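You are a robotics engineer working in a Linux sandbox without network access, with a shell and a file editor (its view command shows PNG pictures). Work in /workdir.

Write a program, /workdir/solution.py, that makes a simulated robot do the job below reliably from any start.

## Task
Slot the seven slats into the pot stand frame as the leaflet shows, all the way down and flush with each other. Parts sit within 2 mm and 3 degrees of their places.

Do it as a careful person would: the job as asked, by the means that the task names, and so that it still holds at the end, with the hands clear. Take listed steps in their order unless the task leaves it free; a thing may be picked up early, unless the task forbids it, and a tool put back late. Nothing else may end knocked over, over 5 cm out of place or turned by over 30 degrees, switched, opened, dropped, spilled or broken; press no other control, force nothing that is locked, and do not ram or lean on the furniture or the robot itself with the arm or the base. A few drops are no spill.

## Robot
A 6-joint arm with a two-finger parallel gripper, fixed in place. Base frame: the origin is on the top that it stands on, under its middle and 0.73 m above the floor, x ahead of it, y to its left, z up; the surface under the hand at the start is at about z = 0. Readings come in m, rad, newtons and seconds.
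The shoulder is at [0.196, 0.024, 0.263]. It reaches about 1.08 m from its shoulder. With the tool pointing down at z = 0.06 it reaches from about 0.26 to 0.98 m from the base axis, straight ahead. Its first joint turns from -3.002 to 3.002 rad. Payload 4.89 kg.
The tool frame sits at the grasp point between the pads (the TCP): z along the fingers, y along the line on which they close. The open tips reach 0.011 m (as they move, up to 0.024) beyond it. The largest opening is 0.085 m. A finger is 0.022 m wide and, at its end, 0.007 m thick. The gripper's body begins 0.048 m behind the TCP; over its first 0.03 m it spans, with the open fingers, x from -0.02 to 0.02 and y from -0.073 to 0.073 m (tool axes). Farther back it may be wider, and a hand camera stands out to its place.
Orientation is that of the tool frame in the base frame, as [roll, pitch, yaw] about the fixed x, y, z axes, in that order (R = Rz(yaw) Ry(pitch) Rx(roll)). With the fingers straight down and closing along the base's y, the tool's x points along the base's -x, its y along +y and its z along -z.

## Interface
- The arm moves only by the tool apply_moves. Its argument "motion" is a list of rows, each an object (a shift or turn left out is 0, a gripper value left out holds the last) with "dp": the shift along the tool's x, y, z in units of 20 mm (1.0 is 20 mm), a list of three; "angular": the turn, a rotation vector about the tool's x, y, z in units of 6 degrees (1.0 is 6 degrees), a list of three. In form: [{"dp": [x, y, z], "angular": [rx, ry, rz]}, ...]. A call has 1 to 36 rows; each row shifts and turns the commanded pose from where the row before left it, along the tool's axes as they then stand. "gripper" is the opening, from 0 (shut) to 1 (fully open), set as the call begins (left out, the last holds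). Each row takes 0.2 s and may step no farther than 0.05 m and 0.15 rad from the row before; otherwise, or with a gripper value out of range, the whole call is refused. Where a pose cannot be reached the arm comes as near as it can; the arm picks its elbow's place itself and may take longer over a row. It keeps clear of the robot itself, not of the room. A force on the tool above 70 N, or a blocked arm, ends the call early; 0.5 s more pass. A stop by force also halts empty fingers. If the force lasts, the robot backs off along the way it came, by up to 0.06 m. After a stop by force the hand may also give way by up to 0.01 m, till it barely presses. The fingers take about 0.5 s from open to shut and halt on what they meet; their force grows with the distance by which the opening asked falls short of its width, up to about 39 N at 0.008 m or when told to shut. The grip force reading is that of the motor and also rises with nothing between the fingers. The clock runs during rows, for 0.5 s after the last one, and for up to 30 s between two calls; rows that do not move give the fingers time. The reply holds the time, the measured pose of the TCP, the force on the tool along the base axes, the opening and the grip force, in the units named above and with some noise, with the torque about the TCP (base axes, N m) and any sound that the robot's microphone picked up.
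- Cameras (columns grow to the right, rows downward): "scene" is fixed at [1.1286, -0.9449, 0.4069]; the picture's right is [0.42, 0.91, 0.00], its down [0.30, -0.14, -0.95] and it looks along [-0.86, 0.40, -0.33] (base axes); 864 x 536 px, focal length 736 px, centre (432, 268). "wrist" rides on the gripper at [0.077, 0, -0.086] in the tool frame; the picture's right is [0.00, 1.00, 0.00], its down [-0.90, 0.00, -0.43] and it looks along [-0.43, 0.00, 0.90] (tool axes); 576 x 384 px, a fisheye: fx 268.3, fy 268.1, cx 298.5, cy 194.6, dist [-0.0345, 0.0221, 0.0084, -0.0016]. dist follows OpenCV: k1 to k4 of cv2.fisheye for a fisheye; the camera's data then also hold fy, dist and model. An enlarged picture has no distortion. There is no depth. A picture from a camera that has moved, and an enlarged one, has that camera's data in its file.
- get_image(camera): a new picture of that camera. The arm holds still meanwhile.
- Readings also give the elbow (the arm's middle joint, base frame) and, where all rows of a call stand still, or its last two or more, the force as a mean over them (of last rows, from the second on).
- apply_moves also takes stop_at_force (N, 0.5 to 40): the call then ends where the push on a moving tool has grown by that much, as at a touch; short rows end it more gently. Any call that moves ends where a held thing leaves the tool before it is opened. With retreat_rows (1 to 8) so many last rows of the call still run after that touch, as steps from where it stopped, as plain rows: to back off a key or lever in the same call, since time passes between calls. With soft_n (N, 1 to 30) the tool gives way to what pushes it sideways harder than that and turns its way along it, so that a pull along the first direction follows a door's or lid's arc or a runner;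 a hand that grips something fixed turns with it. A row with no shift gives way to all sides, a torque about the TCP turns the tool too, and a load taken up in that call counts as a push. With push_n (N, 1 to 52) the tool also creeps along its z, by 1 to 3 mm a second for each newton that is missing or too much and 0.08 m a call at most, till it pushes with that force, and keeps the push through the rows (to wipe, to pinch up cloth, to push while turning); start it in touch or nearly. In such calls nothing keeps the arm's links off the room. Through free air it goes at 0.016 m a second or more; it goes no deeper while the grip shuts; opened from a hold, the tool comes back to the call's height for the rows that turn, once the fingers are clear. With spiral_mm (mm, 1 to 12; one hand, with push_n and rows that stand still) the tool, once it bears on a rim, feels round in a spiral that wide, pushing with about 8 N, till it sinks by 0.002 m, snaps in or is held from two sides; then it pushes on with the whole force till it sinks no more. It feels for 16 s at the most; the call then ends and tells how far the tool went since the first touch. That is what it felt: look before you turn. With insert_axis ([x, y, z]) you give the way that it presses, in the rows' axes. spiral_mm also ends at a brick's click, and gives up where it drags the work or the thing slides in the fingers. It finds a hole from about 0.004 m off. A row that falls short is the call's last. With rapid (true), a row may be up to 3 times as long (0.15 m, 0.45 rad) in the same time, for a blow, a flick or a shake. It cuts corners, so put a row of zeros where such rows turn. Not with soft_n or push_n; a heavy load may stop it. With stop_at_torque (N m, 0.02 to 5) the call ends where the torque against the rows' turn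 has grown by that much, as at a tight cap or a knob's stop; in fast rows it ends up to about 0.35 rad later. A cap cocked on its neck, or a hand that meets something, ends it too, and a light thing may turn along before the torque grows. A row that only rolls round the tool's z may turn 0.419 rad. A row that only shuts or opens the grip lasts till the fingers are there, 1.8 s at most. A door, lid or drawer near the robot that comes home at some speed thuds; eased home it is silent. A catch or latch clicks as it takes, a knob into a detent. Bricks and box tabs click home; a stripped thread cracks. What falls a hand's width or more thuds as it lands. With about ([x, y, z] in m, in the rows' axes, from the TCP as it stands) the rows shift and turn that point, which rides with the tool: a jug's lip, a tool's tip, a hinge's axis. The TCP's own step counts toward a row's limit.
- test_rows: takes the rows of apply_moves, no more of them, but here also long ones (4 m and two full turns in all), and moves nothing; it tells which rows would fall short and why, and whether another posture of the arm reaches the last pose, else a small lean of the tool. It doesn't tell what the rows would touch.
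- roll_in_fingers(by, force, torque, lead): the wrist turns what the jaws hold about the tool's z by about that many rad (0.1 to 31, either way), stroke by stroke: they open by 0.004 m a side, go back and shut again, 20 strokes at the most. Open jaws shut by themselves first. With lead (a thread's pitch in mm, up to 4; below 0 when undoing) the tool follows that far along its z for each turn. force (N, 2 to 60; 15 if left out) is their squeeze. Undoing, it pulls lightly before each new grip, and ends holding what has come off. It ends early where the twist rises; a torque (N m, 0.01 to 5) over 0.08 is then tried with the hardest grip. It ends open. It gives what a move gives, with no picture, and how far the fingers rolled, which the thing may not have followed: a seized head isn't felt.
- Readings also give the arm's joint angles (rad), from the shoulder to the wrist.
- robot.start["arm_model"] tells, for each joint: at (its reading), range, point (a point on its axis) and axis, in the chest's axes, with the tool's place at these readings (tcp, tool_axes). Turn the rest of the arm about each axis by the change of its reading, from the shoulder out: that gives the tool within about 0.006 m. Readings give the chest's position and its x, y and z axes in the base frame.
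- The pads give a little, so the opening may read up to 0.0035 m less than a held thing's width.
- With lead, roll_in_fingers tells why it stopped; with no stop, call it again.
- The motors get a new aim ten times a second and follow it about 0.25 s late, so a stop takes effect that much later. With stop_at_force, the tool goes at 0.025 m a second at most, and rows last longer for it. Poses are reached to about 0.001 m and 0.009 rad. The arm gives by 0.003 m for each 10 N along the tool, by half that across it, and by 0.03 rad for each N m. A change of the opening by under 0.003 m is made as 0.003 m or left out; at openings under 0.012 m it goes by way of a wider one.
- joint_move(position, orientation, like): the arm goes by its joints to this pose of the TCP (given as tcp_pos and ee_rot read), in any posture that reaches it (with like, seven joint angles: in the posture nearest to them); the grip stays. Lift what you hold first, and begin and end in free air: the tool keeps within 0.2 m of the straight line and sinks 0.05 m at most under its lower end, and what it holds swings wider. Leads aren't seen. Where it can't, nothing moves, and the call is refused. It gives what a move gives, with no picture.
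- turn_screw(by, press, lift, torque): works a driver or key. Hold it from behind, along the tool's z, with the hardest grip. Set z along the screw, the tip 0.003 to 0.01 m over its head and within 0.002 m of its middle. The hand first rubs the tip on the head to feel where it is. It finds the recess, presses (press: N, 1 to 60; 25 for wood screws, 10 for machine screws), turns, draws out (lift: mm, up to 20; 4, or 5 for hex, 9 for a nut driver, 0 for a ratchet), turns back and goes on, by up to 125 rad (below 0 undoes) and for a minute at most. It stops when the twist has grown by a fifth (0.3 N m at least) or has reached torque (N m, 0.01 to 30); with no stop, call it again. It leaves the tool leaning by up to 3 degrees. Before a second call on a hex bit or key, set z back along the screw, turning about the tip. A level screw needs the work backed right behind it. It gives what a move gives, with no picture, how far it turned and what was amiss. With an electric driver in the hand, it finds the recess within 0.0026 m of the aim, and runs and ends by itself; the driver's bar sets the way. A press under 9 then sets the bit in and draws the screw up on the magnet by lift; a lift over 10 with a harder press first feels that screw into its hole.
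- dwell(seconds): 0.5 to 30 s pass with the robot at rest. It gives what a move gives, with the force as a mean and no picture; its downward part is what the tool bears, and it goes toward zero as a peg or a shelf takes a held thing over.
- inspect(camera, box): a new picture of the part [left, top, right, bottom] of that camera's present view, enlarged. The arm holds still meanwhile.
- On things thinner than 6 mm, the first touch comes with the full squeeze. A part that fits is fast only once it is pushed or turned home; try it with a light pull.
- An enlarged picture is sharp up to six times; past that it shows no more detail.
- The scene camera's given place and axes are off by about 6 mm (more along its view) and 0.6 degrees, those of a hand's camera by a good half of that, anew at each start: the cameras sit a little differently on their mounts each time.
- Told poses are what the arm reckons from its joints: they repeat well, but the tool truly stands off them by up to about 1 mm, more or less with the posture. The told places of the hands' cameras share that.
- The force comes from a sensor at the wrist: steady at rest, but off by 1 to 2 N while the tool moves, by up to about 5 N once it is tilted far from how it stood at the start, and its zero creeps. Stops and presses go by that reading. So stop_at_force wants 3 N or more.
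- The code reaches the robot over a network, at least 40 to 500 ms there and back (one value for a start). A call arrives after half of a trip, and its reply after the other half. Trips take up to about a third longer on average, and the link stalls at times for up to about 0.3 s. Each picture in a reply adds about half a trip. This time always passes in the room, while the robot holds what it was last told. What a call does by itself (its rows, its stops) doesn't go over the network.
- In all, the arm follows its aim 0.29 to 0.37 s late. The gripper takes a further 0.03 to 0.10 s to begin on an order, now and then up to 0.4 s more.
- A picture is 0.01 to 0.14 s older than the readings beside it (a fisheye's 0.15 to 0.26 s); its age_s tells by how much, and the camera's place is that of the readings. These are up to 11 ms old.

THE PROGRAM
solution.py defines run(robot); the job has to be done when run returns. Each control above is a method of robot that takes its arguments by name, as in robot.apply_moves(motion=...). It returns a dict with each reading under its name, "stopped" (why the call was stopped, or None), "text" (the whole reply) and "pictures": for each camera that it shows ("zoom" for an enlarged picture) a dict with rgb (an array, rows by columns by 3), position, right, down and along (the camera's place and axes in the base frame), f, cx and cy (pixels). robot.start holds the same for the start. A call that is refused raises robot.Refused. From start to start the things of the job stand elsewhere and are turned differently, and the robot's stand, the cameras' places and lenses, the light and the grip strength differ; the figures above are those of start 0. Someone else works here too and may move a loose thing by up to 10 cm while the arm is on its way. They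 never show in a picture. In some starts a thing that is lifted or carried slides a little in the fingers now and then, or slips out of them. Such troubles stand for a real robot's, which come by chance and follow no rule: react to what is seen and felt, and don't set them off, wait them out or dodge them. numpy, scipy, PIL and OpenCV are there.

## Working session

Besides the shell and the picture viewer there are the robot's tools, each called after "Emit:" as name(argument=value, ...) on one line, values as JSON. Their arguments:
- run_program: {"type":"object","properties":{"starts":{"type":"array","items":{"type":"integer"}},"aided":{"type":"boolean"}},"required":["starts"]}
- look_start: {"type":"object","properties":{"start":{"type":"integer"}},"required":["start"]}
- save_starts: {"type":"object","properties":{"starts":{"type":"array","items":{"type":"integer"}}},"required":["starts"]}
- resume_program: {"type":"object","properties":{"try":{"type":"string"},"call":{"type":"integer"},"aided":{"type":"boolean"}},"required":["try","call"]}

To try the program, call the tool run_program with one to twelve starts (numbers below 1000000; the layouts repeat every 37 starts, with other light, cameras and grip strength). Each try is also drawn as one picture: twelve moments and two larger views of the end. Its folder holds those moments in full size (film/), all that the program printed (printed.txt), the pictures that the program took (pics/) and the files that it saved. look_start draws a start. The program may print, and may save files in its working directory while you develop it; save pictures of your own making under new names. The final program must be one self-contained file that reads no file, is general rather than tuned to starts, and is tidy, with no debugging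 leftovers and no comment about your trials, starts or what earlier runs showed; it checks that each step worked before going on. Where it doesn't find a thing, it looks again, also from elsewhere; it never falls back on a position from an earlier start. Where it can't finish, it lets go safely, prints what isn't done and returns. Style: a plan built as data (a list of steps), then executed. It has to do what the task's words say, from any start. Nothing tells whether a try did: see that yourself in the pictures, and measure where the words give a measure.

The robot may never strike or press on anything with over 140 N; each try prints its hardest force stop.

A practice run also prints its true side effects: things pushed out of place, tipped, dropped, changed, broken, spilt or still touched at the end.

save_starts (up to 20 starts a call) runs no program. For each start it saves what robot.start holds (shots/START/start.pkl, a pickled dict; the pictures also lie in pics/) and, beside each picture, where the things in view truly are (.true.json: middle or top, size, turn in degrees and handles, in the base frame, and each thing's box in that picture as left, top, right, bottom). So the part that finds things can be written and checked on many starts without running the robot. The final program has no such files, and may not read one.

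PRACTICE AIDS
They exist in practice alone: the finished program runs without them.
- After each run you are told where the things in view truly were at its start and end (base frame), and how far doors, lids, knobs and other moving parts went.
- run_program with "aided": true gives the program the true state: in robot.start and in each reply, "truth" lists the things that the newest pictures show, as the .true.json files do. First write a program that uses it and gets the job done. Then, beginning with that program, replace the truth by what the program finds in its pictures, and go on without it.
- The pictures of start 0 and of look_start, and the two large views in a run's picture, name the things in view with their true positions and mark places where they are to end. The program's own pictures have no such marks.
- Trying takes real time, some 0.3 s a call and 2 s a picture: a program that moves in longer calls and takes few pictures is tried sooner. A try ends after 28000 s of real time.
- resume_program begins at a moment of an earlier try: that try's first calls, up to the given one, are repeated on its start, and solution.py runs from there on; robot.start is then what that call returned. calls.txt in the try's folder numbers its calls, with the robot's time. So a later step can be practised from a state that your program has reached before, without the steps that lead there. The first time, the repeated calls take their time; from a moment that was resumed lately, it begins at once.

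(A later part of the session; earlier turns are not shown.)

```bash
cd /workdir && cat p4_job.py
```

```text
# ------------------------------------------------------------------ the job

Seat = namedtuple("Seat", "size colour offset")

# Heights of the TCP: over the leaflet, for an overview, and for moving about with an empty hand.
HIGH, SURVEY, LOW = 0.34, 0.24, 0.11
# Heights of a held slat's middle: on its way, and over its seat.
CARRIED, HOVER = 50 * MM, 44 * MM
# Heights of what a fallen slat may have come to rest on.
FLOORS = (0, 14 * MM, 28 * MM)
# How far to a slat's side the two close views of it are taken; the first shows its notches.
ASIDE = (55 * MM, -15 * MM)
# How far down a slat the fingers reach, how far above home it meets its pockets or
# notches, and how far short of the fingers' lowest place it may be let go.
BITE = {"long": 12 * MM, "short": 7.5 * MM}
ENTRY = {"long": 12 * MM, "short": 20 * MM}
SPARE = {"long": 5 * MM, "short": 2.5 * MM}
TIP = tip_reach(THICK)


def seat_pose(frame, seat):
    if seat.size == "long":
        return frame @ level_pose(0, seat.offset, POCKET_FLOOR, 0)
    return frame @ level_pose(seat.offset, 0, POCKET_FLOOR, np.pi / 2)


def sits_in(slat, home):
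    """Whether the slat is in the pockets of that seat, if not yet all the way down."""
    return abs((inverse(home) @ slat)[1, 3]) < 3 * MM and close(same_way(slat, home), home, 8 * MM, 6 * DEG)


def ranked(places, near, pull):
    """The poses of (score, pose) pairs, best first, at a cost of pull for each metre from near."""
    return [place for _, place in sorted(places, key=lambda entry: pull * distance(entry[1], near) - entry[0])]


def teeth(size):
    """Where along a slat the middles of its teeth are."""
    return [np.mean(span) for span in spans_between(NOTCHES[size], LENGTH[size] / 2)]


def finger_room(free, slat, point):
    """The free share of the table under the worse placed finger, when they take the slat at that point."""
    half = cross_section(slat)[0] / 2 / MM
    return min(free(under + point) for under in flanks(12, half + 6, half + 16))


def end_grip(size):
    """The tool's pose in a lying slat's axes when it holds the end, leaning out beyond it."""
    tips = (LENGTH[size] / 2 - 18.3 * MM, 0, 4 * MM)
    return backed_off(tool_pose(tips, np.pi, (0, np.pi / 4, 0)), TIP)


def upended(slat, size, tilt, yaw):
    """The lying slat turned by yaw and tilted, with its lower end just off the table."""
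    height = LENGTH[size] / 2 * np.sin(tilt) + HEIGHT / 2 * np.cos(tilt) + 8 * MM
    return at_height(slat, height) @ level_pose(0, 0, 0, yaw) @ make_pose(rotation=(0, -tilt, 0))


def raising(slat, size, yaw):
    """Tool poses that raise a lying slat by its end until it hangs plumb, turned by yaw."""
    return [upended(slat, size, share * np.pi / 2, share * yaw) @ end_grip(size) for share in np.linspace(0, 1, 7)]


class Job:
    def __init__(self, robot):
        self.hand = Hand(robot)
        self.frame = None
        self.filled = []        # seats that are done
        self.overview = []      # the latest wide views of the table
        self.visited = []       # places in these views that have been dealt with
        self.closeups = []      # the latest close views of a slat
        self.clearing = None    # the free place where a fallen slat was laid
        self.grip = None        # the held slat's pose, as it lay, in the tool's axes
        self.origin = None      # where the held slat lay
        self.last_at = None     # where the present slat last left the hand

    # ---- getting about

    def over_frame(self, height, twist, shift=(0, 0)):
        return self.hand.facing([*(self.frame[:2, 3] + shift), height], twist)

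    def rise(self, height=LOW):
        if self.hand.aim[2, 3] < height:
            self.hand.move(at_height(self.hand.aim, height), step=15 * MM)

    def climb(self):
        """Get above everything on the table, by the least step outward or aside that lets the arm rise."""
        hand = self.hand
        radius, bearing = hand.polar(hand.aim[:3, 3])
        height = max(HIGH, hand.aim[2, 3])
        steps = itertools.product(np.arange(0, 81, 20) * MM, np.arange(-80, 81, 20) * MM)
        for out, aside in sorted(steps, key=np.linalg.norm):
            goal = moved_to(hand.aim, hand.point_at(radius + out, bearing + aside / radius, height))
            if hand.can_move(goal, step=15 * MM):
                hand.go(goal, step=15 * MM)
                return
        raise Trouble("the arm cannot rise")

    def route(self, goal):
        """The way to the goal. Long ways and wide turns lead over the frame, where there is room."""
        aim = self.hand.aim
        middle = [*self.frame[:2, 3], max(aim[2, 3], goal[2, 3])]
        return [goal] if close(aim, goal, 0.12, 30 * DEG) else [moved_to(aim, middle), moved_to(goal, middle), goal]

    # ---- finding the frame

    def spot_frame(self, position, height):
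        """Swing round to look down at the position; True if the frame stands about there."""
        hand = self.hand
        (radius, bearing), (new_radius, new_bearing) = hand.polar(hand.aim[:3, 3]), hand.polar(position)
        way = [hand.facing(hand.point_at(radius, on_way, hand.aim[2, 3]), twist)
               for on_way, twist in np.linspace([bearing, hand.twist(hand.aim)], [new_bearing, 0], 6)[1:]]
        way.append(hand.facing(hand.point_at(np.clip(new_radius, 0.45, 0.82), new_bearing, height)))
        if not hand.can_move(*way):
            return False
        hand.go(*way, settle=3)
        view = hand.look()
        score, guess = frame_places(TopMap([view], hand.aim[:2, 3], 0.45, 3 * MM, (3 * MM, 17 * MM)), 1)[0]
        fit = fit_part([view], "frame", "brown", guess, (20 * MM, 20 * MM, 5 * MM, 0, 0, 10 * DEG), 8 * MM)
        if score < 0.3 or not fit.sound:
            return False
        self.settle_frame(fit.pose)
        return True

    def settle_frame(self, pose):
        self.frame = at_height(pose if self.frame is None else same_way(pose, self.frame), HEIGHT / 2)

    def find_frame(self):
        """Look where the frame was last, then where the room camera shows one, then from on high."""
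        hand = self.hand
        if self.frame is not None:
            self.rise(SURVEY)
            if self.spot_frame(self.frame[:3, 3], SURVEY):
                return
        self.climb()
        room = TopMap([hand.look_from_room()], hand.hub, 1.1, 5 * MM, (3 * MM, 17 * MM))
        places = [place for score, place in frame_places(room) if score > 0.25] + [hand.aim]
        if not any(self.spot_frame(place[:3, 3], HIGH) for place in places):
            raise Trouble("the frame was not found")

    def calibrate(self):
        """Learn how the hand camera sits on its mount from views of the frame from all sides."""
        hand = self.hand
        views = []
        for height, twist, shift, box in (
                (SURVEY, 0, (0, 0), None), (SURVEY, 115, (0, 0), None), (0.12, 115, (0, 0), WIDE_BOX),
                (0.14, 0, (0.04, 0), WIDE_BOX), (0.14, 0, (-0.04, 0), WIDE_BOX),
                (0.12, -115, (0, 0), WIDE_BOX), (SURVEY, -115, (0, 0), None)):
            hand.go(self.over_frame(height, twist * DEG, shift), settle=3)
            views.append(hand.look(box))
        error, frame = fit_mount(views, self.frame)
        fits = [fit_part([view], "frame", "brown", frame, reach=2 * MM) for view in views]
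        if not all(fit.sound and close(fit.pose, frame, 2 * MM, DEG) for fit in fits):
            raise Trouble("the views of the frame disagree")
        hand.mount, self.frame = hand.mount @ error, frame
        self.overview, self.visited = [view for view in views if view.fisheye is not None], []

    # ---- finding slats

    def survey(self, height=SURVEY):
        self.rise(height)
        views = []
        for twist in (-115, 0, 115):
            self.hand.go(self.over_frame(height, twist * DEG), settle=3)
            views.append(self.hand.look())
        self.overview, self.visited = views, []

    def table_map(self):
        return TopMap(self.overview, self.frame[:2, 3], 0.46, 2 * MM)

    def seated_solids(self, colours=("red", "pale")):
        return [solid for seat in self.filled if seat.colour in colours
                for solid in placed_solids(seat.size, seat_pose(self.frame, seat))]

    def loose_places(self, seat, views, centre, half_width, floors):
        """(score, pose) of what looks like such a slat in the views: not seated, and with open ground beside it."""
        table = self.table_map()
        ground = open_ground(table, self.frame)

        def openness(place):
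            worse, better = sorted(table.values(ground, place, flank).mean() for flank in flanks(60, 16, 34))
            return better ** 3 * (0.75 + 0.25 * worse)

        places = []
        for floor in floors:
            top = TopMap(views, centre[:2, 3], half_width, 2 * MM, (floor + 2 * MM, floor + 11 * MM),
                         self.seated_solids([seat.colour]))
            places += [(score * openness(place), raised(place, floor))
                       for score, place in slat_places(top, seat.size, seat.colour)]
        return [(score, place) for score, place in places if score > 0.3]

    def places_on_table(self, seat, floors):
        """Likely places of such a slat in the overview; first those near where it fell, or near the arm."""
        near, pull = (make_pose(self.hand.hub), 0.1) if self.last_at is None else (self.last_at, 4)
        return ranked(self.loose_places(seat, self.overview, self.frame, 0.46, floors), near, pull)

    def places_near(self, seat, guess, floors):
        return ranked(self.loose_places(seat, self.closeups, guess, 0.2, floors), guess, 10)

    def look_along(self, place, offset):
        """A close view of the place, from that far toward the frame's side of it, or else the other side."""
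        hand = self.hand
        side = place[:3, 1] * (offset if place[:2, 1] @ (self.frame - place)[:2, 3] > 0 else -offset)
        self.rise()
        for shift in (side, -side):
            way = self.route(hand.reaching(at_height(place, LOW)[:3, 3] + shift, place[:3, 0]))
            if hand.can_move(*way):
                hand.go(*way, opening=FULL_OPENING, settle=3)
                return hand.look(WIDE_BOX)
        raise OutOfReach("a slat lies out of reach")

    def look_closely(self, seat, guess, fallen=False):
        """The pose of such a slat at or near the guess, or None. Unless upright it takes two views."""
        hidden = self.seated_solids([seat.colour])
        self.closeups = [self.look_along(guess, ASIDE[0])]
        for place in [] if fallen else self.places_near(seat, guess, FLOORS[:1])[:1]:
            fit = fit_loose_slat(self.closeups, seat.size, seat.colour, place, ON_TABLE, hidden)
            if fit.sound and fit.support > 0.75 and stands_upright(fit.pose):
                return on_table(fit.pose)
        self.closeups.append(self.look_along(guess, ASIDE[1]))
        for found in self.places_near(seat, guess, FLOORS)[:1]:
            if not close(on_table(same_way(found, guess)), on_table(guess), 15 * MM, 10 * DEG):
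                self.closeups = [self.look_along(found, offset) for offset in ASIDE]
            fits = [fit_loose_slat(self.closeups, seat.size, seat.colour, place, ANYHOW, hidden)
                    for place in self.places_near(seat, found, FLOORS)[:3] if distance(place, found) < 30 * MM]
            for fit in sorted(fits, key=lambda fit: -fit.support):
                if fit.support > 0.45:
                    return at_rest(fit.pose)
        return None

    def guesses(self, seat):
        """Where the slat last was, then where the overview shows one, then where a new overview does."""
        fallen = self.last_at is not None
        if fallen:
            yield self.last_at
        for anew in (False, True):
            if anew:
                self.survey(HIGH)
            for guess in self.places_on_table(seat, FLOORS if anew or fallen else FLOORS[:1])[:6]:
                if all(distance(guess, other) > 15 * MM for other in self.visited):
                    yield guess
                    self.visited.append(guess)

    def find_slat(self, seat):
        for guess in self.guesses(seat):
            with contextlib.suppress(OutOfReach):
                slat = self.look_closely(seat, guess, fallen=self.last_at is not None)
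                if slat is not None:
                    self.visited.append(slat)
                    return slat
        raise Trouble("no such slat was found within reach")

    # ---- taking and setting down

    def grasp_for(self, seat, slat, along):
        """The tool pose and opening that take the slat from above, that far from its middle."""
        width, height = cross_section(slat)
        bite = 8 * MM if on_its_side(slat) else BITE[seat.size]
        point = carry(as_it_lies(slat), [along, 0, height / 2 - bite])
        grasp = self.hand.reaching(point, slat[:3, 0], TIP)
        opening = width + 9 * MM + 10 * MM * np.sin(np.linalg.norm(lean_of(grasp)))
        point[2] = max(point[2], 1.5 * MM + np.abs(grasp[2, :2]) @ [11 * MM, opening / 2 + 7 * MM])
        return self.hand.reaching(point, slat[:3, 0], TIP), opening

    def free_share(self, seat, slat):
        """A function that tells which share of some points, in the slat's level axes, has nothing else on it."""
        corner = np.array([LENGTH[seat.size], THICK, HEIGHT]) / 2
        top = TopMap(self.closeups, slat[:2, 3], 0.2, 2 * MM, known=[carry(slat, block(-corner, corner))])
        free = np.minimum(top.layers["mat"] + top.layers["known"], 1)
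        return lambda points: top.values(free, on_table(slat), points).mean()

    def grasp_points(self, seat, slat):
        """Where along the slat to take it: first where there is room, and near its middle."""
        points = teeth(seat.size)
        if seat.size == "short" and not on_its_side(slat):
            points.append(0.0)
        if slat[2, 3] > POCKET_FLOOR + HEIGHT:
            return sorted(points, key=abs)
        free = self.free_share(seat, slat)
        return sorted(points, key=lambda along: (finger_room(free, slat, [along, 0]) < 0.75, abs(along)))

    def close_on(self, slat):
        """Shut the fingers on the slat, which lines itself up between them."""
        hand = self.hand
        hand.set_opening(0)
        if not (hand.holding and hand.opening < HEIGHT + 5 * MM):
            hand.set_opening(hand.opening + 10 * MM)
            raise Trouble("the fingers missed the slat")
        self.origin = same_way(as_it_lies(slat), hand.pose)
        held = inverse(hand.pose) @ self.origin
        self.grip = make_pose(held[:3, 3] * [1, 0, 1], (0, -np.arctan2(held[2, 0], held[0, 0]), 0)) @ FLIP

    def pick(self, seat, slat, along):
        """Take the slat at that point and lift it. False if the fingers find no room there."""
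        hand = self.hand
        grasp, opening = self.grasp_for(seat, slat, along)
        hand.go(backed_off(grasp, 25 * MM), opening=opening, settle=3, touch=8)
        facing = same_way(slat, grasp)
< truncated lines 300-303 >
...tands_upright(slat))
        if not (seen and close(fit.pose, slat, 4 * MM, 3 * DEG)):
            raise Trouble("the slat is no longer where it was")
        slat = at_height(fit.pose, slat[2, 3])
        grasp, _ = self.grasp_for(seat, slat, along)
        hand.toward(grasp, step=4 * MM, touch=5)
        if not close(hand.pose, grasp, 3 * MM, 2 * DEG):
            self.rise(grasp[2, 3] + 45 * MM)
            return False
        self.close_on(slat)
        lowest = np.vstack(placed_solids(seat.size, slat))[:, 2].min()
        self.rise(hand.aim[2, 3] + max(CARRIED - HEIGHT / 2 - lowest, 15 * MM))
        return True

    def holding_at(self, slat):
        """The tool pose that has the held slat in that pose, either way round."""
        return min((pose @ inverse(self.grip) for pose in (slat, slat @ HALF_TURN)),
                   key=lambda pose: abs(self.hand.twist(pose)))

    def bring(self, place):
        """Carry the held slat, level and at an easy pace, to above the place."""
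        height = max(CARRIED, place[2, 3] + 20 * MM)
        goal = self.holding_at(level_pose(*place[:2, 3], height, yaw_of(place)))
        self.hand.go(*self.route(goal), step=15 * MM)

    def lower(self):
        """Lower the held slat until something bears it."""
        hand = self.hand
        if hand.move(at_height(hand.aim, finger_drop(hand.aim, hand.opening) - 5 * MM), step=2 * MM, touch=4):
            raise Trouble("nothing bears the slat")

    def slat_left(self):
        self.last_at, self.grip = on_table(self.hand.pose @ self.grip), None

    def release(self, gap=9 * MM):
        self.slat_left()
        self.hand.set_opening(self.hand.opening + gap)

    # ---- a slat that has fallen

    def way_out(self, seat, slat):
        """A short level shift of the slat over bare mat, after which the fingers have room at it."""
        free = self.free_share(seat, slat)
        body = patch((0, LENGTH[seat.size] / 2 / MM), (0, cross_section(slat)[0] / 2 / MM))

        def merit(shift):
            rooms = sorted(finger_room(free, slat, shift + [along, 0]) for along in teeth(seat.size))
            blocked = 1 - min(free(body + share * shift) for share in (0.25, 0.5, 0.75, 1))
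            return np.mean(rooms[-2:]) - 4 * blocked - np.linalg.norm(shift) / 0.5

        best = max((length * np.array([np.cos(angle), np.sin(angle)]) for length in np.arange(20, 91, 10) * MM
                    for angle in np.arange(0, 360, 15) * DEG), key=merit)
        if merit(best) < 0.2:
            raise Trouble("the slat is hemmed in")
        return on_table(slat)[:3, :2] @ best

    def drag_clear(self, seat, slat):
        """Draw the slat out into the open with the shut finger tips on top of it."""
        hand = self.hand
        shift = self.way_out(seat, slat)
        top = carry(as_it_lies(slat), [0, 0, cross_section(slat)[1] / 2])
        goal = hand.reaching(top, slat[:3, 0], tip_reach(0))
        hand.go(raised(goal, 20 * MM), opening=0, settle=2)
        hand.move(raised(goal, -8 * MM), step=1.5 * MM, touch=4)
        hand.slide([0 * shift] * 3 + [shift / 30] * 30, 4)
        self.last_at = on_table(moved_to(slat, hand.pose[:3, 3]))

    def can_turn_over(self, size, place, spare):
        """Whether the arm can raise a slat and swing well round it, that much farther out than the place."""
        place = make_pose(spare * self.hand.outward(place[:3, 3])) @ place
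        one_way, other_way = (raising(place, size, side * 55 * DEG) for side in (-1, 1))
        return self.hand.can_move(at_height(one_way[0], LOW), *one_way, *other_way[::-1])

    def find_clearing(self, size):
        """A place on bare mat, far from tall things, where the arm can stand a slat on end."""
        hand, top = self.hand, self.table_map()
        bare, ground = top.distances(bare_mat(top)), top.distances(open_ground(top, self.frame))
        under_slat, under_hand = (np.linspace((a, 0), (b, 0), 12) for a, b in ((-0.08, 0.09), (-0.05, 0.18)))

        def room(place):
            return min(top.values(bare, place, under_slat).min() / 0.06,
                       top.values(ground, place, under_hand).min() / 0.14)

        bearings = hand.polar(self.frame[:3, 3])[1] + np.arange(-50, 51, 2) * DEG
        places = [max((level_pose(*hand.point_at(radius, bearing, HEIGHT / 2), bearing + yaw)
                       for bearing in bearings), key=room)
                  for radius in np.arange(0.46, 0.65, 0.02) for yaw in np.arange(-60, 31, 15) * DEG]
        for place in sorted(places, key=room, reverse=True):
            if room(place) > 0.4 and all(self.can_turn_over(size, place, spare) for spare in (-15 * MM, 15 * MM)):
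                return place
        raise Trouble("there is no free place to lay the slat")

    def in_clearing(self, slat):
        return self.clearing is not None and close(
            same_way(on_table(slat), self.clearing), self.clearing, 20 * MM, 8 * DEG)

    def turn_over(self, seat, slat):
        """A quarter turn toward upright: stand the slat on end, take its other faces, lay it down."""
        hand = self.hand
        lying = on_table(same_way(slat, self.clearing))
        swing = -np.copysign(np.pi / 2, slat[:3, 2] @ lying[:3, 1])
        grasp = lying @ end_grip(seat.size)
        hand.go(at_height(backed_off(grasp, 25 * MM), LOW), opening=HEIGHT + 14 * MM)
        hand.go(backed_off(grasp, 25 * MM), settle=2, touch=8)
        hand.toward(grasp, step=3 * MM, touch=5)
        if not close(hand.pose, grasp, 3 * MM, 2 * DEG):
            raise Trouble("the fingers met something at the slat's end")
        self.close_on(lying)
        hand.go(*raising(lying, seat.size, -swing / 2), step=12 * MM, settle=3)
        self.lower()
        self.release(25 * MM)
        pivot = make_pose(lying[:3, 3])
        hand.go(*[pivot @ level_pose(0, 0, 0, share * swing) @ inverse(pivot) @ hand.aim
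                  for share in np.linspace(0, 1, 19)[1:]], settle=3)
        hand.set_opening(0)
        if not hand.holding:
            raise Trouble("the slat did not stay standing")
        self.grip = inverse(end_grip(seat.size)) @ HALF_TURN
        hand.go(*raising(lying, seat.size, swing / 2)[::-1], step=12 * MM, settle=2)
        self.lower()
        self.release()
        hand.go(backed_off(hand.aim, 25 * MM), step=5 * MM)
        self.rise()
        hand.go(hand.facing(at_height(lying, LOW)[:3, 3]))

    def fetch(self, seat):
        """Get such a slat into the hand, upright and by its middle. False if it is in its seat."""
        for _ in range(7):
            slat = self.find_slat(seat)
            if sits_in(slat, seat_pose(self.frame, seat)):
                return False
            if self.in_clearing(slat) and not stands_upright(slat):
                self.turn_over(seat, slat)
                continue
            along = next((along for along in self.grasp_points(seat, slat)[:3] if self.pick(seat, slat, along)), None)
            if along is None:
                self.drag_clear(seat, slat)
            elif abs(along) < MM and stands_upright(slat):
                return True
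            else:
                self.clearing = self.find_clearing(seat.size)
                self.bring(self.clearing)
                self.lower()
                self.release()
        raise Trouble("the slat could not be set upright")

    # ---- slotting a slat in

    def sight_seat(self, seat):
        """Hover over the seat and measure both it and the held slat. Gives the slat's goal."""
        hand = self.hand
        goal = self.holding_at(at_height(seat_pose(self.frame, seat), HOVER))
        hand.go(goal, step=5 * MM, touch=5, settle=3)
        view = hand.look(WIDE_BOX)
        held = fit_part([view], seat.size, seat.colour, hand.pose @ self.grip, IN_HAND)
        if not held.sound_in_front:
            raise Trouble("the slat has shifted in the fingers")
        frame = fit_part([view], "frame", "brown", self.frame,
                         hidden=self.seated_solids() + placed_solids(seat.size, held.pose))
        if not frame.sound:
            raise Trouble("the frame is no longer where it was")
        self.settle_frame(frame.pose)
        self.grip = inverse(hand.pose) @ held.pose
        return same_way(seat_pose(frame.pose, seat), held.pose)

    def line_up(self, seat, target):
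        """Bring the slat over the target. The arm's steps are coarse, so its misses are averaged out."""
        hand = self.hand
        goal = target @ inverse(self.grip)
        ends = np.array([[-1, 0, 0], [1, 0, 0]]) * LENGTH[seat.size] / 2 - [0, 0, HEIGHT / 2]
        hand.toward(goal, step=4 * MM, touch=5, settle=2)
        for count in range(2, 7):
            miss = inverse(hand.pose) @ goal
            aim = nudged(hand.aim, np.append(miss[:3, 3], turn_of(miss)) / count)
            hand.move(raised(nudged(aim, [2 * MM, 2 * MM, 0, 0, 0, 1.5 * DEG]), 2 * MM), aim, settle=2)
            off = carry(inverse(target) @ hand.pose @ self.grip, ends) - ends
            if np.abs(off[:, :2]).max() < (0.3 + 0.1 * count) * MM:
                return

    def insert(self, seat):
        """Lower the held slat into its pockets, as deep as the fingers can follow, and let go."""
        hand = self.hand
        self.bring(seat_pose(self.frame, seat))
        for _ in range(4):
            home = self.sight_seat(seat)
            self.line_up(seat, raised(home, ENTRY[seat.size] + 3 * MM))
            lowest = (home @ inverse(self.grip))[2, 3]
            if seat.size == "short":
                lowest = max(lowest, POCKET_FLOOR + HEIGHT + finger_drop(hand.pose, THICK))
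            hand.move(raised(hand.aim, lowest - hand.pose[2, 3]), step=MM, touch=8, settle=1)
            if hand.pose[2, 3] > lowest + SPARE[seat.size]:
                hand.work_down(6, 1.2 * MM)
            if hand.pose[2, 3] < lowest + SPARE[seat.size]:
                self.release(7 * MM)
                return
            hand.go(raised(hand.aim, CARRIED - (hand.pose @ self.grip)[2, 3]), step=3 * MM)
        raise Trouble("the slat does not go into its pockets")

    def press(self, seat, along, force):
        """Press on the seated slat with shut fingers. Gives how far it stands proud there."""
        hand = self.hand
        home = seat_pose(self.frame, seat)
        goal = tool_pose(carry(home, [along, 0, HEIGHT / 2 + tip_reach(0)]), yaw_of(same_way(home, hand.aim)))
        self.rise(goal[2, 3] + 18 * MM)
        hand.go(raised(goal, 18 * MM), opening=0, settle=2)
        hand.move(raised(goal, -12 * MM), step=1.5 * MM, touch=force)
        return hand.pose[2, 3] - goal[2, 3]

    def press_home(self, seat):
        """Press the slat's middle, and if that is not enough, harder and at both ends as well."""
        end = LENGTH[seat.size] / 2 - 11 * MM
        for points, force, allowed in (([0], 12, MM), ([-end, end, 0], 22, 1.4 * MM)):
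            proud = [self.press(seat, along, force) for along in points]
            if all(-3 * MM < height < allowed for height in proud):
                return
        raise Trouble("the slat is not all the way down")

    def seen_in_seat(self, view, seat):
        top = np.array([[x, 0, HEIGHT / 2] for x in np.linspace(-0.47, 0.47, 40) * LENGTH[seat.size]])
        if seat.size == "long":
            top = top[np.abs(top[:, :1] - NOTCHES["long"]).min(axis=1) > NOTCH / 2 + 2 * MM]
        points = carry(seat_pose(self.frame, seat), top)
        clear = sample(view.clear, view.project(points)) > 0.5
        return clear.any() and view.layer_at(seat.colour, points[clear]).mean() > 0.6

    def place(self, seat):
        if self.fetch(seat):
            self.insert(seat)
        self.press_home(seat)
        self.rise(0.09)
        self.hand.move(opening=FULL_OPENING, settle=4)
        if not self.seen_in_seat(self.hand.look(WIDE_BOX), seat):
            raise Trouble("the slat is not in its seat")
        self.filled.append(seat)
        self.last_at = None

    def check_stand(self):
        """See that every slat is still in its seat, and lift the hand clear."""
        hand = self.hand
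        hand.go(self.over_frame(0.14, hand.twist(hand.aim)), opening=FULL_OPENING, settle=3)
        view = hand.look(WIDE_BOX)
        if not all(self.seen_in_seat(view, seat) for seat in self.filled):
            raise Trouble("a slat is not in its seat")
        self.rise(SURVEY)

    # ---- when something goes wrong

    def withdraw(self):
        """Set down what the hand holds, where it came from if possible, and lift the hand clear."""
        hand = self.hand
        if hand.holding:
            with contextlib.suppress(Trouble):
                self.rise(hand.aim[2, 3] + CARRIED - (hand.pose @ self.grip)[2, 3])
                self.bring(self.origin)
        if hand.holding:
            self.lower()
            self.release()
        if self.grip is not None:
            self.slat_left()
        self.rise()
        if self.frame is not None:
            hand.go(self.over_frame(hand.aim[2, 3], hand.twist(hand.aim)), opening=FULL_OPENING)

    def take_stock(self):
        """Start afresh from an empty hand and a new look at the table."""
        self.withdraw()
        self.find_frame()
        self.survey()


# ------------------------------------------------------------------ the plan

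Step = namedtuple("Step", "name action arguments", defaults=[()])

PLAN = [
    Step("find the frame", Job.find_frame),
    Step("measure the frame", Job.calibrate),
    Step("slot in the long red slat", Job.place, [Seat("long", "red", 0)]),
    Step("slot in the first long pale slat", Job.place, [Seat("long", "pale", PITCH)]),
    Step("slot in the second long pale slat", Job.place, [Seat("long", "pale", -PITCH)]),
    Step("slot in the first short pale slat", Job.place, [Seat("short", "pale", PITCH / 2)]),
    Step("slot in the second short pale slat", Job.place, [Seat("short", "pale", -PITCH / 2)]),
    Step("slot in the first short red slat", Job.place, [Seat("short", "red", 1.5 * PITCH)]),
    Step("slot in the second short red slat", Job.place, [Seat("short", "red", -1.5 * PITCH)]),
    Step("check the finished stand", Job.check_stand),
]
ATTEMPTS = 6


def carry_out(job, step, refusal):
    """Do one step, taking stock and trying again when it goes wrong. True if it worked."""
    for attempt in range(ATTEMPTS):
        try:
            if attempt:
                job.take_stock()
            step.action(job, *step.arguments)
            return True
        except (Trouble, refusal) as trouble:
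            print(f"{step.name}: {trouble}")
    return False


def run(robot):
    job = Job(robot)
    for number, step in enumerate(PLAN):
        if not carry_out(job, step, robot.Refused):
            with contextlib.suppress(Trouble, robot.Refused):
                job.withdraw()
            print("Not done:", "; ".join(left.name for left in PLAN[number:]))
            return
    print("All seven slats are in the frame, pressed home and flush.")
```

```bash
cd /workdir && sed -n 270,290p runs/040_start127/log.txt | cut -c1-250; echo ...; sed -n 438,450p runs/040_start127/log.txt | cut -c1-250; echo ...; sed -n 538,548p runs/040_start127/log.txt | cut -c1-250; echo ...; sed -n 638,660p runs/040_start127/log.txt | cut -c1-250; echo ...; sed -n 683,695p runs/040_start127/log.txt | cut -c1-250; echo ...; sed -n 743,758p runs/040_start127/log.txt | cut -c1-250; echo ...; sed -n 853,865p runs/040_start127/log.txt | cut -c1-250
```

```text
= -> look_closely [ 123.88 -648.92   10.      0.      0.    139.58]
= grasp_points Seat(size='short', colour='red', offset=0.054000000000000006) [ 123.88 -648.92   10.      0.      0.    139.58] 
= -> grasp_points [  0. -18.  18. -53.  53.]
= pick Seat(size='short', colour='red', offset=0.054000000000000006) [ 123.88 -648.92   10.      0.      0.    139.58] 0.0 
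  #136 303.7 pick z=60.9 lean=0 err [ 0.36 -0.15  0.9  -0.03  0.11  0.  ] F [0.5, 0.4, 0.9] M [-0.05, 0.09, -0.01] w 20.8  
  view 30 pick g
    fit pick short red sup 0.97 [1. 1. 1. 1.] n 191 at [ 124.57 -649.24    8.69    0.      0.    139.53] chg [-0.74 -0.2  -1.31  0.    0.   -0.05]
  #138 306.7 pick z=37.7 lean=0 err [-0.98 -0.34  0.   -0.07  0.23 -0.04] F [-0.3, 0.1, 0.9] M [-0.01, -0.04, 0.0] w 20.8  
  #139 308.0 close_on z=37.6 lean=0 err  F [-0.2, 0.0, 0.4] M [-0.01, -0.04, -0.01] w 12.0  
  #140 309.5 rise z=77.3 lean=0 err [-0.21 -0.2   0.4  -0.13  0.23 -0.04] F [0.2, -0.1, -0.3] M [0.01, 0.01, -0.01] w 12.0  
= -> pick True
= insert Seat(size='short', colour='red', offset=0.054000000000000006) 
  #141 SLIP go bring [ 169.1  -645.2    77.8  -179.91   -0.23  139.57] stopped in row 4: the held thing left the tool; the commanded pose is now the measured one
>> slot in the first short red slat: the slat slipped out of the fingers
  #142 312.4 rise z=110.0 lean=0 err [-0.14 -0.01 -0.   -0.13 -0.11  0.  ] F [0.0, -0.2, -0.4] M [0.03, 0.0, -0.02] w 0.0  
  #143 314.6 withdraw z=110.4 lean=0 err [-0.8   0.32 -0.4   0.09  0.11  0.16] F [-0.1, 0.4, 0.1] M [-0.07, -0.03, -0.02] w 85.3  
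  #144 317.4 rise z=239.3 lean=0 err [-0.27  0.5   0.7   0.09  0.    0.16] F [0.5, 0.1, -0.6] M [-0.02, 0.07, -0.02] w 85.3  
  test every row is in reach
  #146 321.4 spot_frame z=239.7 lean=0 err [ 0.03  0.51  0.3   0.09 -0.   -0.05] F [0.2, 0.3, -0.3] M [-0.05, 0.03, -0.01] w 85.3  
  view 31 spot_frame find_frame
    fit spot_frame frame brown sup 1.00 [1. 1. 1. 1.] n 154 at [ 333.97 -624.98    9.6     0.      0.    132.87] chg [ 2.17 -1.86 -0.4   0.    0.    0.87]
...
    fit <genexpr> short red sup 0.71 [1.   1.   0.73 0.71] n 188 at [ 314.51 -382.79    6.89  -92.43   -0.22  139.09] chg [-6.56 13.11  0.72 -2.44  0.91 -0.22]
    fit merit short red sup 0.69 [1.   1.   0.62 0.75] n 95 at [ 314.78 -382.75    6.4   -92.43   -0.22  139.16] chg [-0.18  0.5  -0.19  0.   -0.08 -0.  ]
= -> look_closely [ 314.55 -382.91    6.     90.      0.    139.07]
= turn_over Seat(size='short', colour='red', offset=0.054000000000000006) [ 314.55 -382.91    6.     90.      0.    139.07] 
  #206 449.1 turn_over z=110.2 lean=45 err [ 0.27  0.31 -0.01  0.22 -0.08 -0.32] F [-0.4, 0.9, 0.6] M [-0.11, -0.02, 0.02] w 34.4  
  #207 453.1 turn_over z=44.5 lean=45 err [-0.57  0.2  -0.06  0.11 -0.19 -0.32] F [-0.4, 0.8, 0.6] M [-0.09, -0.02, 0.03] w 34.4  
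  #208 455.8 turn_over z=27.0 lean=45 err [-0.4   0.19  0.45 -0.01  0.13 -0.1 ] F [0.0, 0.5, 1.1] M [-0.1, -0.02, 0.03] w 34.4  
  #209 457.1 close_on z=27.1 lean=45 err  F [0.0, 0.3, 1.1] M [-0.09, -0.03, 0.02] w 19.9  
  #210 SLIP go turn_over [ 354.5  -403.2    93.6  -179.91  -16.9   153.38] stopped in row 9: the held thing left the tool; the commanded pose is now the measured one
>> slot in the first short red slat: the slat slipped out of the fingers
  #211 460.9 rise z=110.1 lean=17 err [ 0.54  0.18  0.06  0.    0.11 -0.  ] F [0.2, 0.4, -0.3] M [-0.03, 0.07, 0.02] w 0.0  
  #212 463.5 withdraw z=110.5 lean=0 err [ 0.11 -0.77 -0.5  -0.21  0.   -0.08] F [0.0, 1.0, 0.1] M [-0.16, 0.02, -0.02] w 85.3  
  #213 466.2 rise z=239.7 lean=0 err [ 0.15  0.23  0.3  -0.09 -0.06 -0.08] F [0.1, 0.1, 0.0] M [-0.02, 0.02, -0.03] w 85.3  
...
    fit merit short red sup 0.65 [1.   1.   0.62 0.83] n 97 at [ 469.09 -491.49    7.31  -94.49    0.01  100.11] chg [-0.15  0.51 -0.35 -0.   -0.14 -0.  ]
= -> look_closely [ 468.63 -491.8     6.     90.      0.     99.91]
= turn_over Seat(size='short', colour='red', offset=0.054000000000000006) [ 468.63 -491.8     6.     90.      0.     99.91] 
  #247 540.6 turn_over z=110.2 lean=45 err [ 0.38 -0.36  0.09  0.01 -0.08 -0.21] F [-1.4, 1.1, 1.6] M [-0.31, -0.12, -0.19] w 34.0  
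  #248 544.6 turn_over z=44.4 lean=45 err [-0.38 -0.33  0.27  0.01  0.03 -0.21] F [-1.2, 0.5, 1.1] M [-0.21, -0.09, -0.17] w 34.0  
  #249 547.3 turn_over z=27.4 lean=45 err [-0.91 -0.77 -0.58  0.01  0.07 -0.42] F [-1.6, 0.1, 1.6] M [-0.21, -0.14, -0.21] w 34.0  
  #250 548.7 close_on z=27.6 lean=45 err  F [-1.7, 0.1, 1.7] M [-0.2, -0.12, -0.2] w 19.9  
  #251 SLIP go turn_over [ 485.3  -537.3    86.6   179.91  -20.91  112.01] stopped in row 8: the held thing left the tool; the commanded pose is now the measured one
>> slot in the first short red slat: the slat slipped out of the fingers
  #252 552.2 rise z=110.0 lean=21 err [ 0.22  0.21  0.09 -0.   -0.11 -0.  ] F [-0.4, 0.3, -0.3] M [-0.05, 0.0, -0.04] w 0.0  
  #253 554.4 withdraw z=109.6 lean=0 err [ 0.22 -0.63  0.4  -0.09  0.11  0.13] F [0.3, 0.6, 0.1] M [-0.09, 0.08, -0.01] w 85.3  
...
= -> look_closely [ 287.76 -399.77    6.     90.      0.     59.35]
= turn_over Seat(size='short', colour='red', offset=0.054000000000000006) [ 287.76 -399.77    6.     90.      0.     59.35] 
  #288 637.4 turn_over z=109.7 lean=45 err [-0.16  0.02  0.26  0.06 -0.02  0.03] F [-1.3, 1.0, 0.2] M [-0.22, -0.11, -0.29] w 34.0  
  #289 641.4 turn_over z=44.8 lean=45 err [ 0.19 -0.13  0.27  0.06 -0.02  0.03] F [-1.6, 0.4, 0.7] M [-0.2, -0.13, -0.27] w 34.0  
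  #290 644.2 turn_over z=27.5 lean=45 err [-0.04 -0.32 -0.4   0.12 -0.16  0.07] F [-2.1, 0.0, 0.7] M [-0.16, -0.18, -0.28] w 34.0  
  #291 645.5 close_on z=27.6 lean=45 err  F [-2.2, 0.1, 1.1] M [-0.19, -0.19, -0.3] w 19.9  
  #292 652.1 turn_over z=134.1 lean=45 err [-0.24  0.26 -0.07  0.08  0.02  0.17] F [0.7, 0.0, -1.4] M [-0.11, -0.05, -0.09] w 19.9  
  #293 654.1 lower z=126.5 lean=45 err [-75.62   0.12 -75.22   0.08   0.02   0.17] F [0.5, -0.1, -0.6] M [-0.11, -0.05, -0.08] w 19.9 NOT-THERE 
  #294 655.4 release z=126.5 lean=45 err  F [0.8, -0.1, -1.0] M [-0.07, -0.01, -0.11] w 44.7  
  #295 660.6 turn_over z=126.5 lean=45 err [-1.05 -0.39  1.05  0.15  0.08  0.18] F [0.9, 1.1, 0.3] M [-0.01, 0.1, 0.12] w 44.7  
  #296 661.9 turn_over z=126.6 lean=45 err  F [1.2, 0.9, 0.3] M [0.01, 0.16, 0.08] w 12.0  
  #297 668.3 turn_over z=39.6 lean=45 err [-0.49 -1.16 -1.08 -0.32 -0.08  0.11] F [-1.3, 0.7, 0.1] M [-0.19, -0.12, -0.25] w 12.0  
  #298 670.7 lower z=28.8 lean=45 err [ 5.13 -0.99 -7.37 -0.32  0.21  0.11] F [-2.3, 0.6, 0.8] M [-0.24, -0.18, -0.34] w 12.0 NOT-THERE 
  #299 672.0 release z=28.8 lean=45 err  F [-1.8, 0.7, 0.5] M [-0.23, -0.15, -0.3] w 21.2  
  #300 674.2 turn_over z=46.9 lean=45 err [ 0.5  -0.51 -0.09 -0.32  0.21  0.11] F [-1.7, 0.5, 0.1] M [-0.15, -0.16, -0.29] w 21.2  
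  #301 676.1 rise z=110.7 lean=45 err [ 0.92 -0.57 -0.07 -0.32  0.09  0.11] F [-1.4, 0.4, 0.1] M [-0.14, -0.13, -0.26] w 21.2  
  #302 680.0 turn_over z=110.6 lean=0 err [-0.09  0.11 -0.6  -0.21  0.11  0.15] F [0.1, -0.3, 0.1] M [0.03, 0.01, 0.0] w 21.2  
= -> turn_over None
= look_closely Seat(size='short', colour='red', offset=0.054000000000000006) [ 286.48 -400.77   10.      0.      0.     59.04] {'fallen': True}
  test every row is in reach
  #304 686.7 look_along z=110.4 lean=0 err [ 0.49  0.12 -0.4  -0.09 -0.11  0.26] F [0.4, -0.1, 0.4] M [-0.01, 0.07, -0.01] w 85.3  
  view 65 look_along look_closely
  test every row is in reach
...
    fit <genexpr> short red sup 0.61 [0.67 0.8  0.59 0.67] n 173 at [ 290.34 -401.5    14.54  -90.73   -0.37   58.97] chg [-3.17  5.46 -3.98 -0.73  1.03 -0.37]
    fit merit short red sup 0.64 [0.67 0.88 0.93 0.21] n 89 at [ 290.25 -401.49   14.18  -90.73   -0.37   58.92] chg [-0.04  0.36  0.08  0.    0.05  0.  ]
= -> look_closely [ 286.79 -399.82   10.      0.      0.     58.97]
= grasp_points Seat(size='short', colour='red', offset=0.054000000000000006) [ 286.79 -399.82   10.      0.      0.     58.97] 
= -> grasp_points [  0. -18.  18. -53.  53.]
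= pick Seat(size='short', colour='red', offset=0.054000000000000006) [ 286.79 -399.82   10.      0.      0.     58.97] 0.0 
  #309 700.6 pick z=62.2 lean=0 err [ 0.59  0.36 -0.4  -0.09 -0.11  0.18] F [0.1, 0.7, 0.4] M [-0.1, 0.03, 0.01] w 21.2  
  view 67 pick g
    fit pick short red sup 0.00 [0. 0. 0. 0.] n 0 at [ 286.79 -399.82   10.      0.      0.     58.97] chg [ 0.  0.  0.  0.  0. -0.]
>> slot in the first short red slat: the slat is no longer where it was
  #311 702.8 rise z=110.9 lean=0 err [ 0.54  0.27 -0.9  -0.09 -0.11  0.18] F [-0.2, 0.2, -0.6] M [-0.04, -0.01, -0.01] w 21.2  
  #312 705.3 withdraw z=110.3 lean=0 err [-0.53 -0.04 -0.3   0.21  0.11 -0.16] F [0.6, 1.1, 0.0] M [-0.18, 0.12, -0.01] w 85.3  
  #313 708.1 rise z=240.2 lean=0 err [-0.13 -0.34 -0.2   0.09  0.    0.35] F [0.5, 0.5, -0.1] M [-0.07, 0.08, -0.01] w 85.3  
...
= -> look_closely [ 323.16 -447.26   10.      0.      0.     59.48]
= grasp_points Seat(size='short', colour='red', offset=0.054000000000000006) [ 323.16 -447.26   10.      0.      0.     59.48] 
= -> grasp_points [  0. -18.  18. -53.  53.]
= pick Seat(size='short', colour='red', offset=0.054000000000000006) [ 323.16 -447.26   10.      0.      0.     59.48] 0.0 
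  #337 759.0 pick z=62.3 lean=0 err [-0.84  1.01 -0.5  -0.09  0.11  0.18] F [0.1, 0.4, 0.7] M [-0.06, 0.02, 0.02] w 20.8  
  view 76 pick g
    fit pick short red sup 0.98 [1. 1. 1. 1.] n 191 at [ 322.67 -447.59    9.64    0.      0.     59.53] chg [-0.53  0.26 -0.36  0.    0.    0.05]
  #339 761.8 pick z=36.4 lean=0 err [-1.41  1.21 -0.1  -0.18 -0.17  0.4 ] F [0.3, 0.7, 1.0] M [-0.1, 0.05, 0.01] w 20.8  
  #340 763.1 close_on z=36.5 lean=0 err  F [0.2, 0.5, 1.1] M [-0.08, 0.03, 0.01] w 12.0  
  #341 764.7 rise z=77.0 lean=0 err [-1.29  1.02 -0.7  -0.18 -0.17  0.4 ] F [0.7, 0.6, 0.1] M [-0.09, 0.11, -0.01] w 12.0  
= -> pick True
= insert Seat(size='short', colour='red', offset=0.054000000000000006) 
  #342 SLIP go bring [ 332.8  -626.5    77.3  -179.79    0.17   49.39] stopped in row 14: the held thing left the tool; the commanded pose is now the measured one
>> slot in the first short red slat: the slat slipped out of the fingers
  #343 769.9 rise z=110.1 lean=0 err [ 0.13  0.15 -0.1  -0.   -0.   -0.11] F [0.2, 0.4, 0.1] M [-0.07, 0.04, -0.01] w 0.0  
  #344 771.6 withdraw z=110.0 lean=0 err [ 0.15  0.42  0.    0.21 -0.17  0.04] F [0.1, 0.4, 0.4] M [-0.07, 0.02, 0.0] w 85.3  
...
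    fit merit short red sup 0.63 [1.   1.   0.62 0.77] n 94 at [ 315.88 -383.6     6.66  -92.7    -0.16  139.07] chg [-0.24  0.36 -0.19  0.   -0.06  0.  ]
= -> look_closely [ 315.68 -383.79    6.     90.      0.    139.  ]
= turn_over Seat(size='short', colour='red', offset=0.054000000000000006) [ 315.68 -383.79    6.     90.      0.    139.  ] 
  #385 858.3 turn_over z=110.5 lean=45 err [ 0.39  0.36 -0.31  0.2  -0.14  0.  ] F [-0.7, 1.2, 0.5] M [-0.13, -0.05, 0.05] w 33.6  
  #386 862.2 turn_over z=45.1 lean=45 err [ 0.03 -0.08 -0.31  0.2  -0.19  0.  ] F [-0.1, 0.7, 1.1] M [-0.11, -0.03, 0.06] w 33.6  
  #387 864.9 turn_over z=27.4 lean=45 err [ 0.12  0.23 -0.44  0.4  -0.27  0.01] F [-0.2, 0.9, 1.4] M [-0.15, -0.07, 0.06] w 33.6  
  #388 866.3 close_on z=27.6 lean=45 err  F [0.3, 0.9, 1.8] M [-0.17, -0.05, 0.1] w 19.9  
  #389 SLIP go turn_over [ 334.3  -389.    127.3  -179.91    9.    166.27] stopped in row 17: the held thing left the tool; the commanded pose is now the measured one
>> slot in the first short red slat: the slat slipped out of the fingers
  #390 873.1 withdraw z=127.2 lean=0 err [ 0.58 -0.34  0.1  -0.09 -0.    0.04] F [0.5, 1.0, 0.4] M [-0.15, 0.09, 0.0] w 85.3  
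>> Not done: slot in the first short red slat; slot in the second short red slat; check the finished stand
```

```bash
cd /workdir && cat p3_hand.py; sed -n 292,312p p4_job.py
```

```text
# ------------------------------------------------------------------ the arm and hand

class Trouble(Exception):
    """A step did not work out."""


class OutOfReach(Trouble):
    """The arm cannot get to a place."""


MOST_ROWS = 36
FULL_OPENING = 85 * MM
CAMERA_IN_TOOL = (77 * MM, 0, -86 * MM)
WIDE_BOX = [125, 10, 471, 366]


def tip_reach(opening):
    """How far the finger tips stand beyond the TCP."""
    return float(np.interp(opening, np.array([17, 29, 42, 85]) * MM, np.array([24.3, 23.6, 22.2, 11]) * MM))


def finger_drop(pose, opening):
    """How far the fingers' lowest corner lies under the TCP."""
    return np.abs(pose[2, :3]) @ [11 * MM, opening / 2 + 7 * MM, tip_reach(opening)]


def gripper_bodies(opening):
    """The gripper's fingers, links and palm as convex bodies in the tool's axes."""
    tip, inner = tip_reach(opening), opening / 2
    finger = block((-12 * MM, inner, tip - 40 * MM), (12 * MM, inner + 15 * MM, tip + MM))
    links = np.vstack([block((-20 * MM, inner + MM, tip - 44 * MM), (20 * MM, inner + 24 * MM, tip - 32 * MM)),
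                       block((-20 * MM, 9 * MM, -62 * MM), (20 * MM, 72 * MM, -44 * MM))])
    palm = block((-30 * MM, -45 * MM, -80 * MM), (22 * MM, 45 * MM, -57 * MM))
    return [finger, links, finger * [1, -1, 1], links * [1, -1, 1], palm]


def tool_pose(position, yaw, lean=(0, 0, 0)):
    """The tool pointing down with its x along yaw, then leaned about its own level axes."""
    return level_pose(*position, yaw) @ FLIP @ make_pose(rotation=lean)


def lean_of(pose):
    """The turn, in the tool's axes, that has taken it away from pointing straight down."""
    down = -pose[2, :3]
    axis = np.cross(down, [0, 0, 1])
    size = np.linalg.norm(axis)
    return axis / max(size, 1e-9) * np.arctan2(size, down[2])


def heading_of(pose):
    """The tool's yaw with its lean taken out."""
    return yaw_of(pose @ make_pose(rotation=-lean_of(pose)))


def backed_off(pose, by):
    return pose @ make_pose((0, 0, -by))


def rows_through(poses):
    """The rows of a call that lead from the first pose through the others."""
    changes = [inverse(a) @ b for a, b in zip(poses, poses[1:])]
    return [{"dp": (change[:3, 3] / (20 * MM)).tolist(), "angular": (turn_of(change) / (6 * DEG)).tolist()}
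            for change in changes]


class Hand:
    """Moves the tool along straight lines, works the fingers and takes pictures."""

    def __init__(self, robot):
        self.robot = robot
        self.reading = robot.start
        self.aim = self.pose
        self.squeezing = False
        seen = inverse(self.pose) @ camera_pose(robot.start["pictures"]["wrist"])
        self.mount = moved_to(seen, CAMERA_IN_TOOL)
        model = robot.start["arm_model"]
        points, axes = np.array(model["point"]), np.array(model["axis"])
        across = np.eye(3) - np.outer(axes[1], axes[1])
        self.hub = points[0] + robot.start["chest position"]
        self.arm_length = sum(np.linalg.norm(across @ (points[b] - points[a])) for a, b in ((1, 3), (3, 4)))
        self.side_offset = abs((points[5] - points[0]) @ axes[1])
        self.wrist_offset = np.linalg.norm(across @ (points[6] - points[4]) - (
            (points[6] - points[4]) @ axes[6]) * axes[6])
        self.hand_length = (np.array(model["tcp"]) - points[5]) @ axes[6]

    @property
    def pose(self):
        turn = Rotation.from_euler("xyz", self.reading["ee_rot"]).as_matrix()
        return make_pose(self.reading["tcp_pos"], turn)

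    @property
    def opening(self):
        return self.reading["width"]

    @property
    def holding(self):
        return self.squeezing and self.opening > THICK / 2

    def polar(self, position):
        """Level distance and bearing of the position from the first joint."""
        x, y = position[:2] - self.hub[:2]
        return np.array([np.hypot(x, y), np.arctan2(y, x)])

    def point_at(self, radius, bearing, height):
        return np.append(self.hub[:2] + radius * np.array([np.cos(bearing), np.sin(bearing)]), height)

    def outward(self, position):
        """Level direction from the first joint to the position."""
        bearing = self.polar(position)[1]
        return np.array([np.cos(bearing), np.sin(bearing), 0])

    def facing(self, position, twist=0.0, lean=(0, 0, 0)):
        """The tool at the position, twisted from the middle of the wrist's range."""
        return tool_pose(position, self.polar(np.asarray(position))[1] + np.pi + twist, lean)

    def twist(self, pose):
        """The tool's yaw from the middle of the wrist's range, where the camera faces the base."""
        return wrap(heading_of(pose) - self.polar(pose[:3, 3])[1] - np.pi)

    def slack(self, pose):
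        """How far the arm is from being fully stretched at this tool pose."""
        wrist = pose[:3, 3] - self.hand_length * pose[:3, 2] - self.hub
        out = np.sqrt(max(wrist[0] ** 2 + wrist[1] ** 2 - self.side_offset ** 2, 0))
        lean = np.arctan2(pose[:3, 2] @ self.outward(pose[:3, 3]), -pose[2, 2])
        return self.arm_length - np.hypot(out - self.wrist_offset * np.cos(lean),
                                          wrist[2] - self.wrist_offset * np.sin(lean))

    def reaching(self, point, axis, back=0.0):
        """The most upright tool pose in reach, back from the point, whose jaws lie along axis."""
        out = self.outward(point)
        axis = -axis if axis @ out > 0 else axis
        for lean in np.arange(0, 46) * DEG:
            z = out * np.sin(lean) - np.array([0, 0, np.cos(lean)])
            y = np.cross(z, axis)
            y /= np.linalg.norm(y)
            pose = make_pose(point - back * z, np.column_stack([np.cross(y, z), y, z]))
            if self.slack(pose) > 3 * MM:
                return pose
        raise OutOfReach("a slat lies out of reach")

    def path(self, start, goal, step):
        """Poses along a straight line, turning the way round that the wrist allows."""
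        leans, twists = [lean_of(p) for p in (start, goal)], [self.twist(p) for p in (start, goal)]
        swing = abs(wrap(self.polar(goal[:3, 3])[1] - self.polar(start[:3, 3])[1]))
        turn = abs(twists[1] - twists[0]) + np.linalg.norm(leans[1] - leans[0]) + 1.5 * swing
        count = int(np.ceil(max(np.linalg.norm(goal[:3, 3] - start[:3, 3]) / step, turn / 0.13, 1)))
        ends = ((start[:3, 3], goal[:3, 3]), twists, leans)
        return [self.facing(*[a + share * (b - a) for a, b in ends]) for share in np.arange(1, count + 1) / count]

    def path_through(self, goals, step):
        poses = [self.aim]
        for goal in goals:
            poses += self.path(poses[-1], goal, step)
        return poses

    def can_move(self, *goals, step=0.1):
        start, *way = self.path_through(goals, step)
        stride = len(way) // MOST_ROWS + 1
        reply = self.robot.test_rows(motion=rows_through([start, *way[::-stride][::-1]]))
        return "every row is in reach" in reply["text"]

    def move(self, *goals, step=30 * MM, opening=None, settle=0, touch=None):
        """Go through the goals; with touch, only until that force is felt. True if it got there."""
        poses = self.path_through(goals, step)
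        poses += [poses[-1]] * settle
        options = {"stop_at_force": touch} if touch else {}
        if opening is not None:
            options["gripper"] = opening / FULL_OPENING
        for first in range(0, len(poses) - 1, MOST_ROWS):
            leg = poses[first:first + MOST_ROWS + 1]
            self.send(rows_through(leg), **options)
            if self.reading["stopped"] or not close(leg[-1], self.pose, 8 * MM, 2.5 * DEG):
                nearest = min(leg, key=lambda pose: np.linalg.norm(pose[:3, 3] - self.pose[:3, 3]))
                on_course = close(nearest, self.pose, step + 8 * MM, DEG)
                self.aim = moved_to(nearest, self.pose[:3, 3]) if on_course else self.pose
                return False
            self.aim = leg[-1]
        return True

    def send(self, rows, **options):
        """One call to the arm, after which what the fingers held must still be there."""
        held = self.holding and "gripper" not in options
        self.reading = self.robot.apply_moves(motion=rows, **options)
        if "gripper" in options:
            self.squeezing = options["gripper"] == 0
        if held and not self.holding:
            self.aim = self.pose
            raise Trouble("the slat slipped out of the fingers")

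    def go(self, *goals, **options):
        """A move through free air, which has to arrive."""
        if not self.move(*goals, **options):
            raise Trouble("the arm was held up on its way")

    def toward(self, goal, **options):
        """Move by what the measured pose lacks of the goal."""
        return self.move(self.aim @ inverse(self.pose) @ goal, **options)

    def slide(self, shifts, force):
        """Make the level shifts (base frame) while pushing straight down with that force."""
        axes = self.aim[:3, :3]
        rows = [{"dp": (shift @ axes / (20 * MM)).tolist()} for shift in shifts]
        self.send(rows, push_n=force, insert_axis=(-axes[2]).tolist())
        self.aim = moved_to(self.aim, self.pose[:3, 3])

    def work_down(self, force, radius):
        """Push down while circling a little, as one eases a part in."""
        ring = np.array([(0, 0), (1, 0), (0, 1), (-1, 0), (0, -1), (1, 0), (0, 0)]) * radius
        steps = np.diff(ring, axis=0) @ level_pose(0, 0, 0, yaw_of(self.aim))[:3, :2].T
        self.slide([shift for step in steps for shift in (step, 0 * step)], force)

    def set_opening(self, opening):
        self.move(opening=opening, settle=1)

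    def look(self, box=None):
        """A view from the hand camera: all of it, or the box enlarged."""
        if box is None:
            picture = self.robot.get_image(camera="wrist")["pictures"]["wrist"]
        else:
            picture = self.robot.inspect(camera="wrist", box=box)["pictures"]["zoom"]
        bodies = [carry(self.pose, body) for body in gripper_bodies(self.opening)]
        return View(picture, self.pose @ self.mount, bodies)

    def look_from_room(self):
        picture = self.robot.get_image(camera="scene")["pictures"]["scene"]
        return View(picture, camera_pose(picture))


        self.grip = make_pose(held[:3, 3] * [1, 0, 1], (0, -np.arctan2(held[2, 0], held[0, 0]), 0)) @ FLIP

    def pick(self, seat, slat, along):
        """Take the slat at that point and lift it. False if the fingers find no room there."""
        hand = self.hand
        grasp, opening = self.grasp_for(seat, slat, along)
        hand.go(backed_off(grasp, 25 * MM), opening=opening, settle=3, touch=8)
        facing = same_way(slat, grasp)
        along, slat = along * np.sign(facing[:3, 0] @ slat[:3, 0]), facing
        fit = fit_part([hand.look(WIDE_BOX)], seat.size, seat.colour, slat, reach=3 * MM,
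                       hidden=self.seated_solids([seat.colour]))
        seen = fit.support > 0.35 and (fit.sides[1] > 0.3 or not stands_upright(slat))
        if not (seen and close(fit.pose, slat, 4 * MM, 3 * DEG)):
            raise Trouble("the slat is no longer where it was")
        slat = at_height(fit.pose, slat[2, 3])
        grasp, _ = self.grasp_for(seat, slat, along)
        hand.toward(grasp, step=4 * MM, touch=5)
        if not close(hand.pose, grasp, 3 * MM, 2 * DEG):
            self.rise(grasp[2, 3] + 45 * MM)
            return False
        self.close_on(slat)
```

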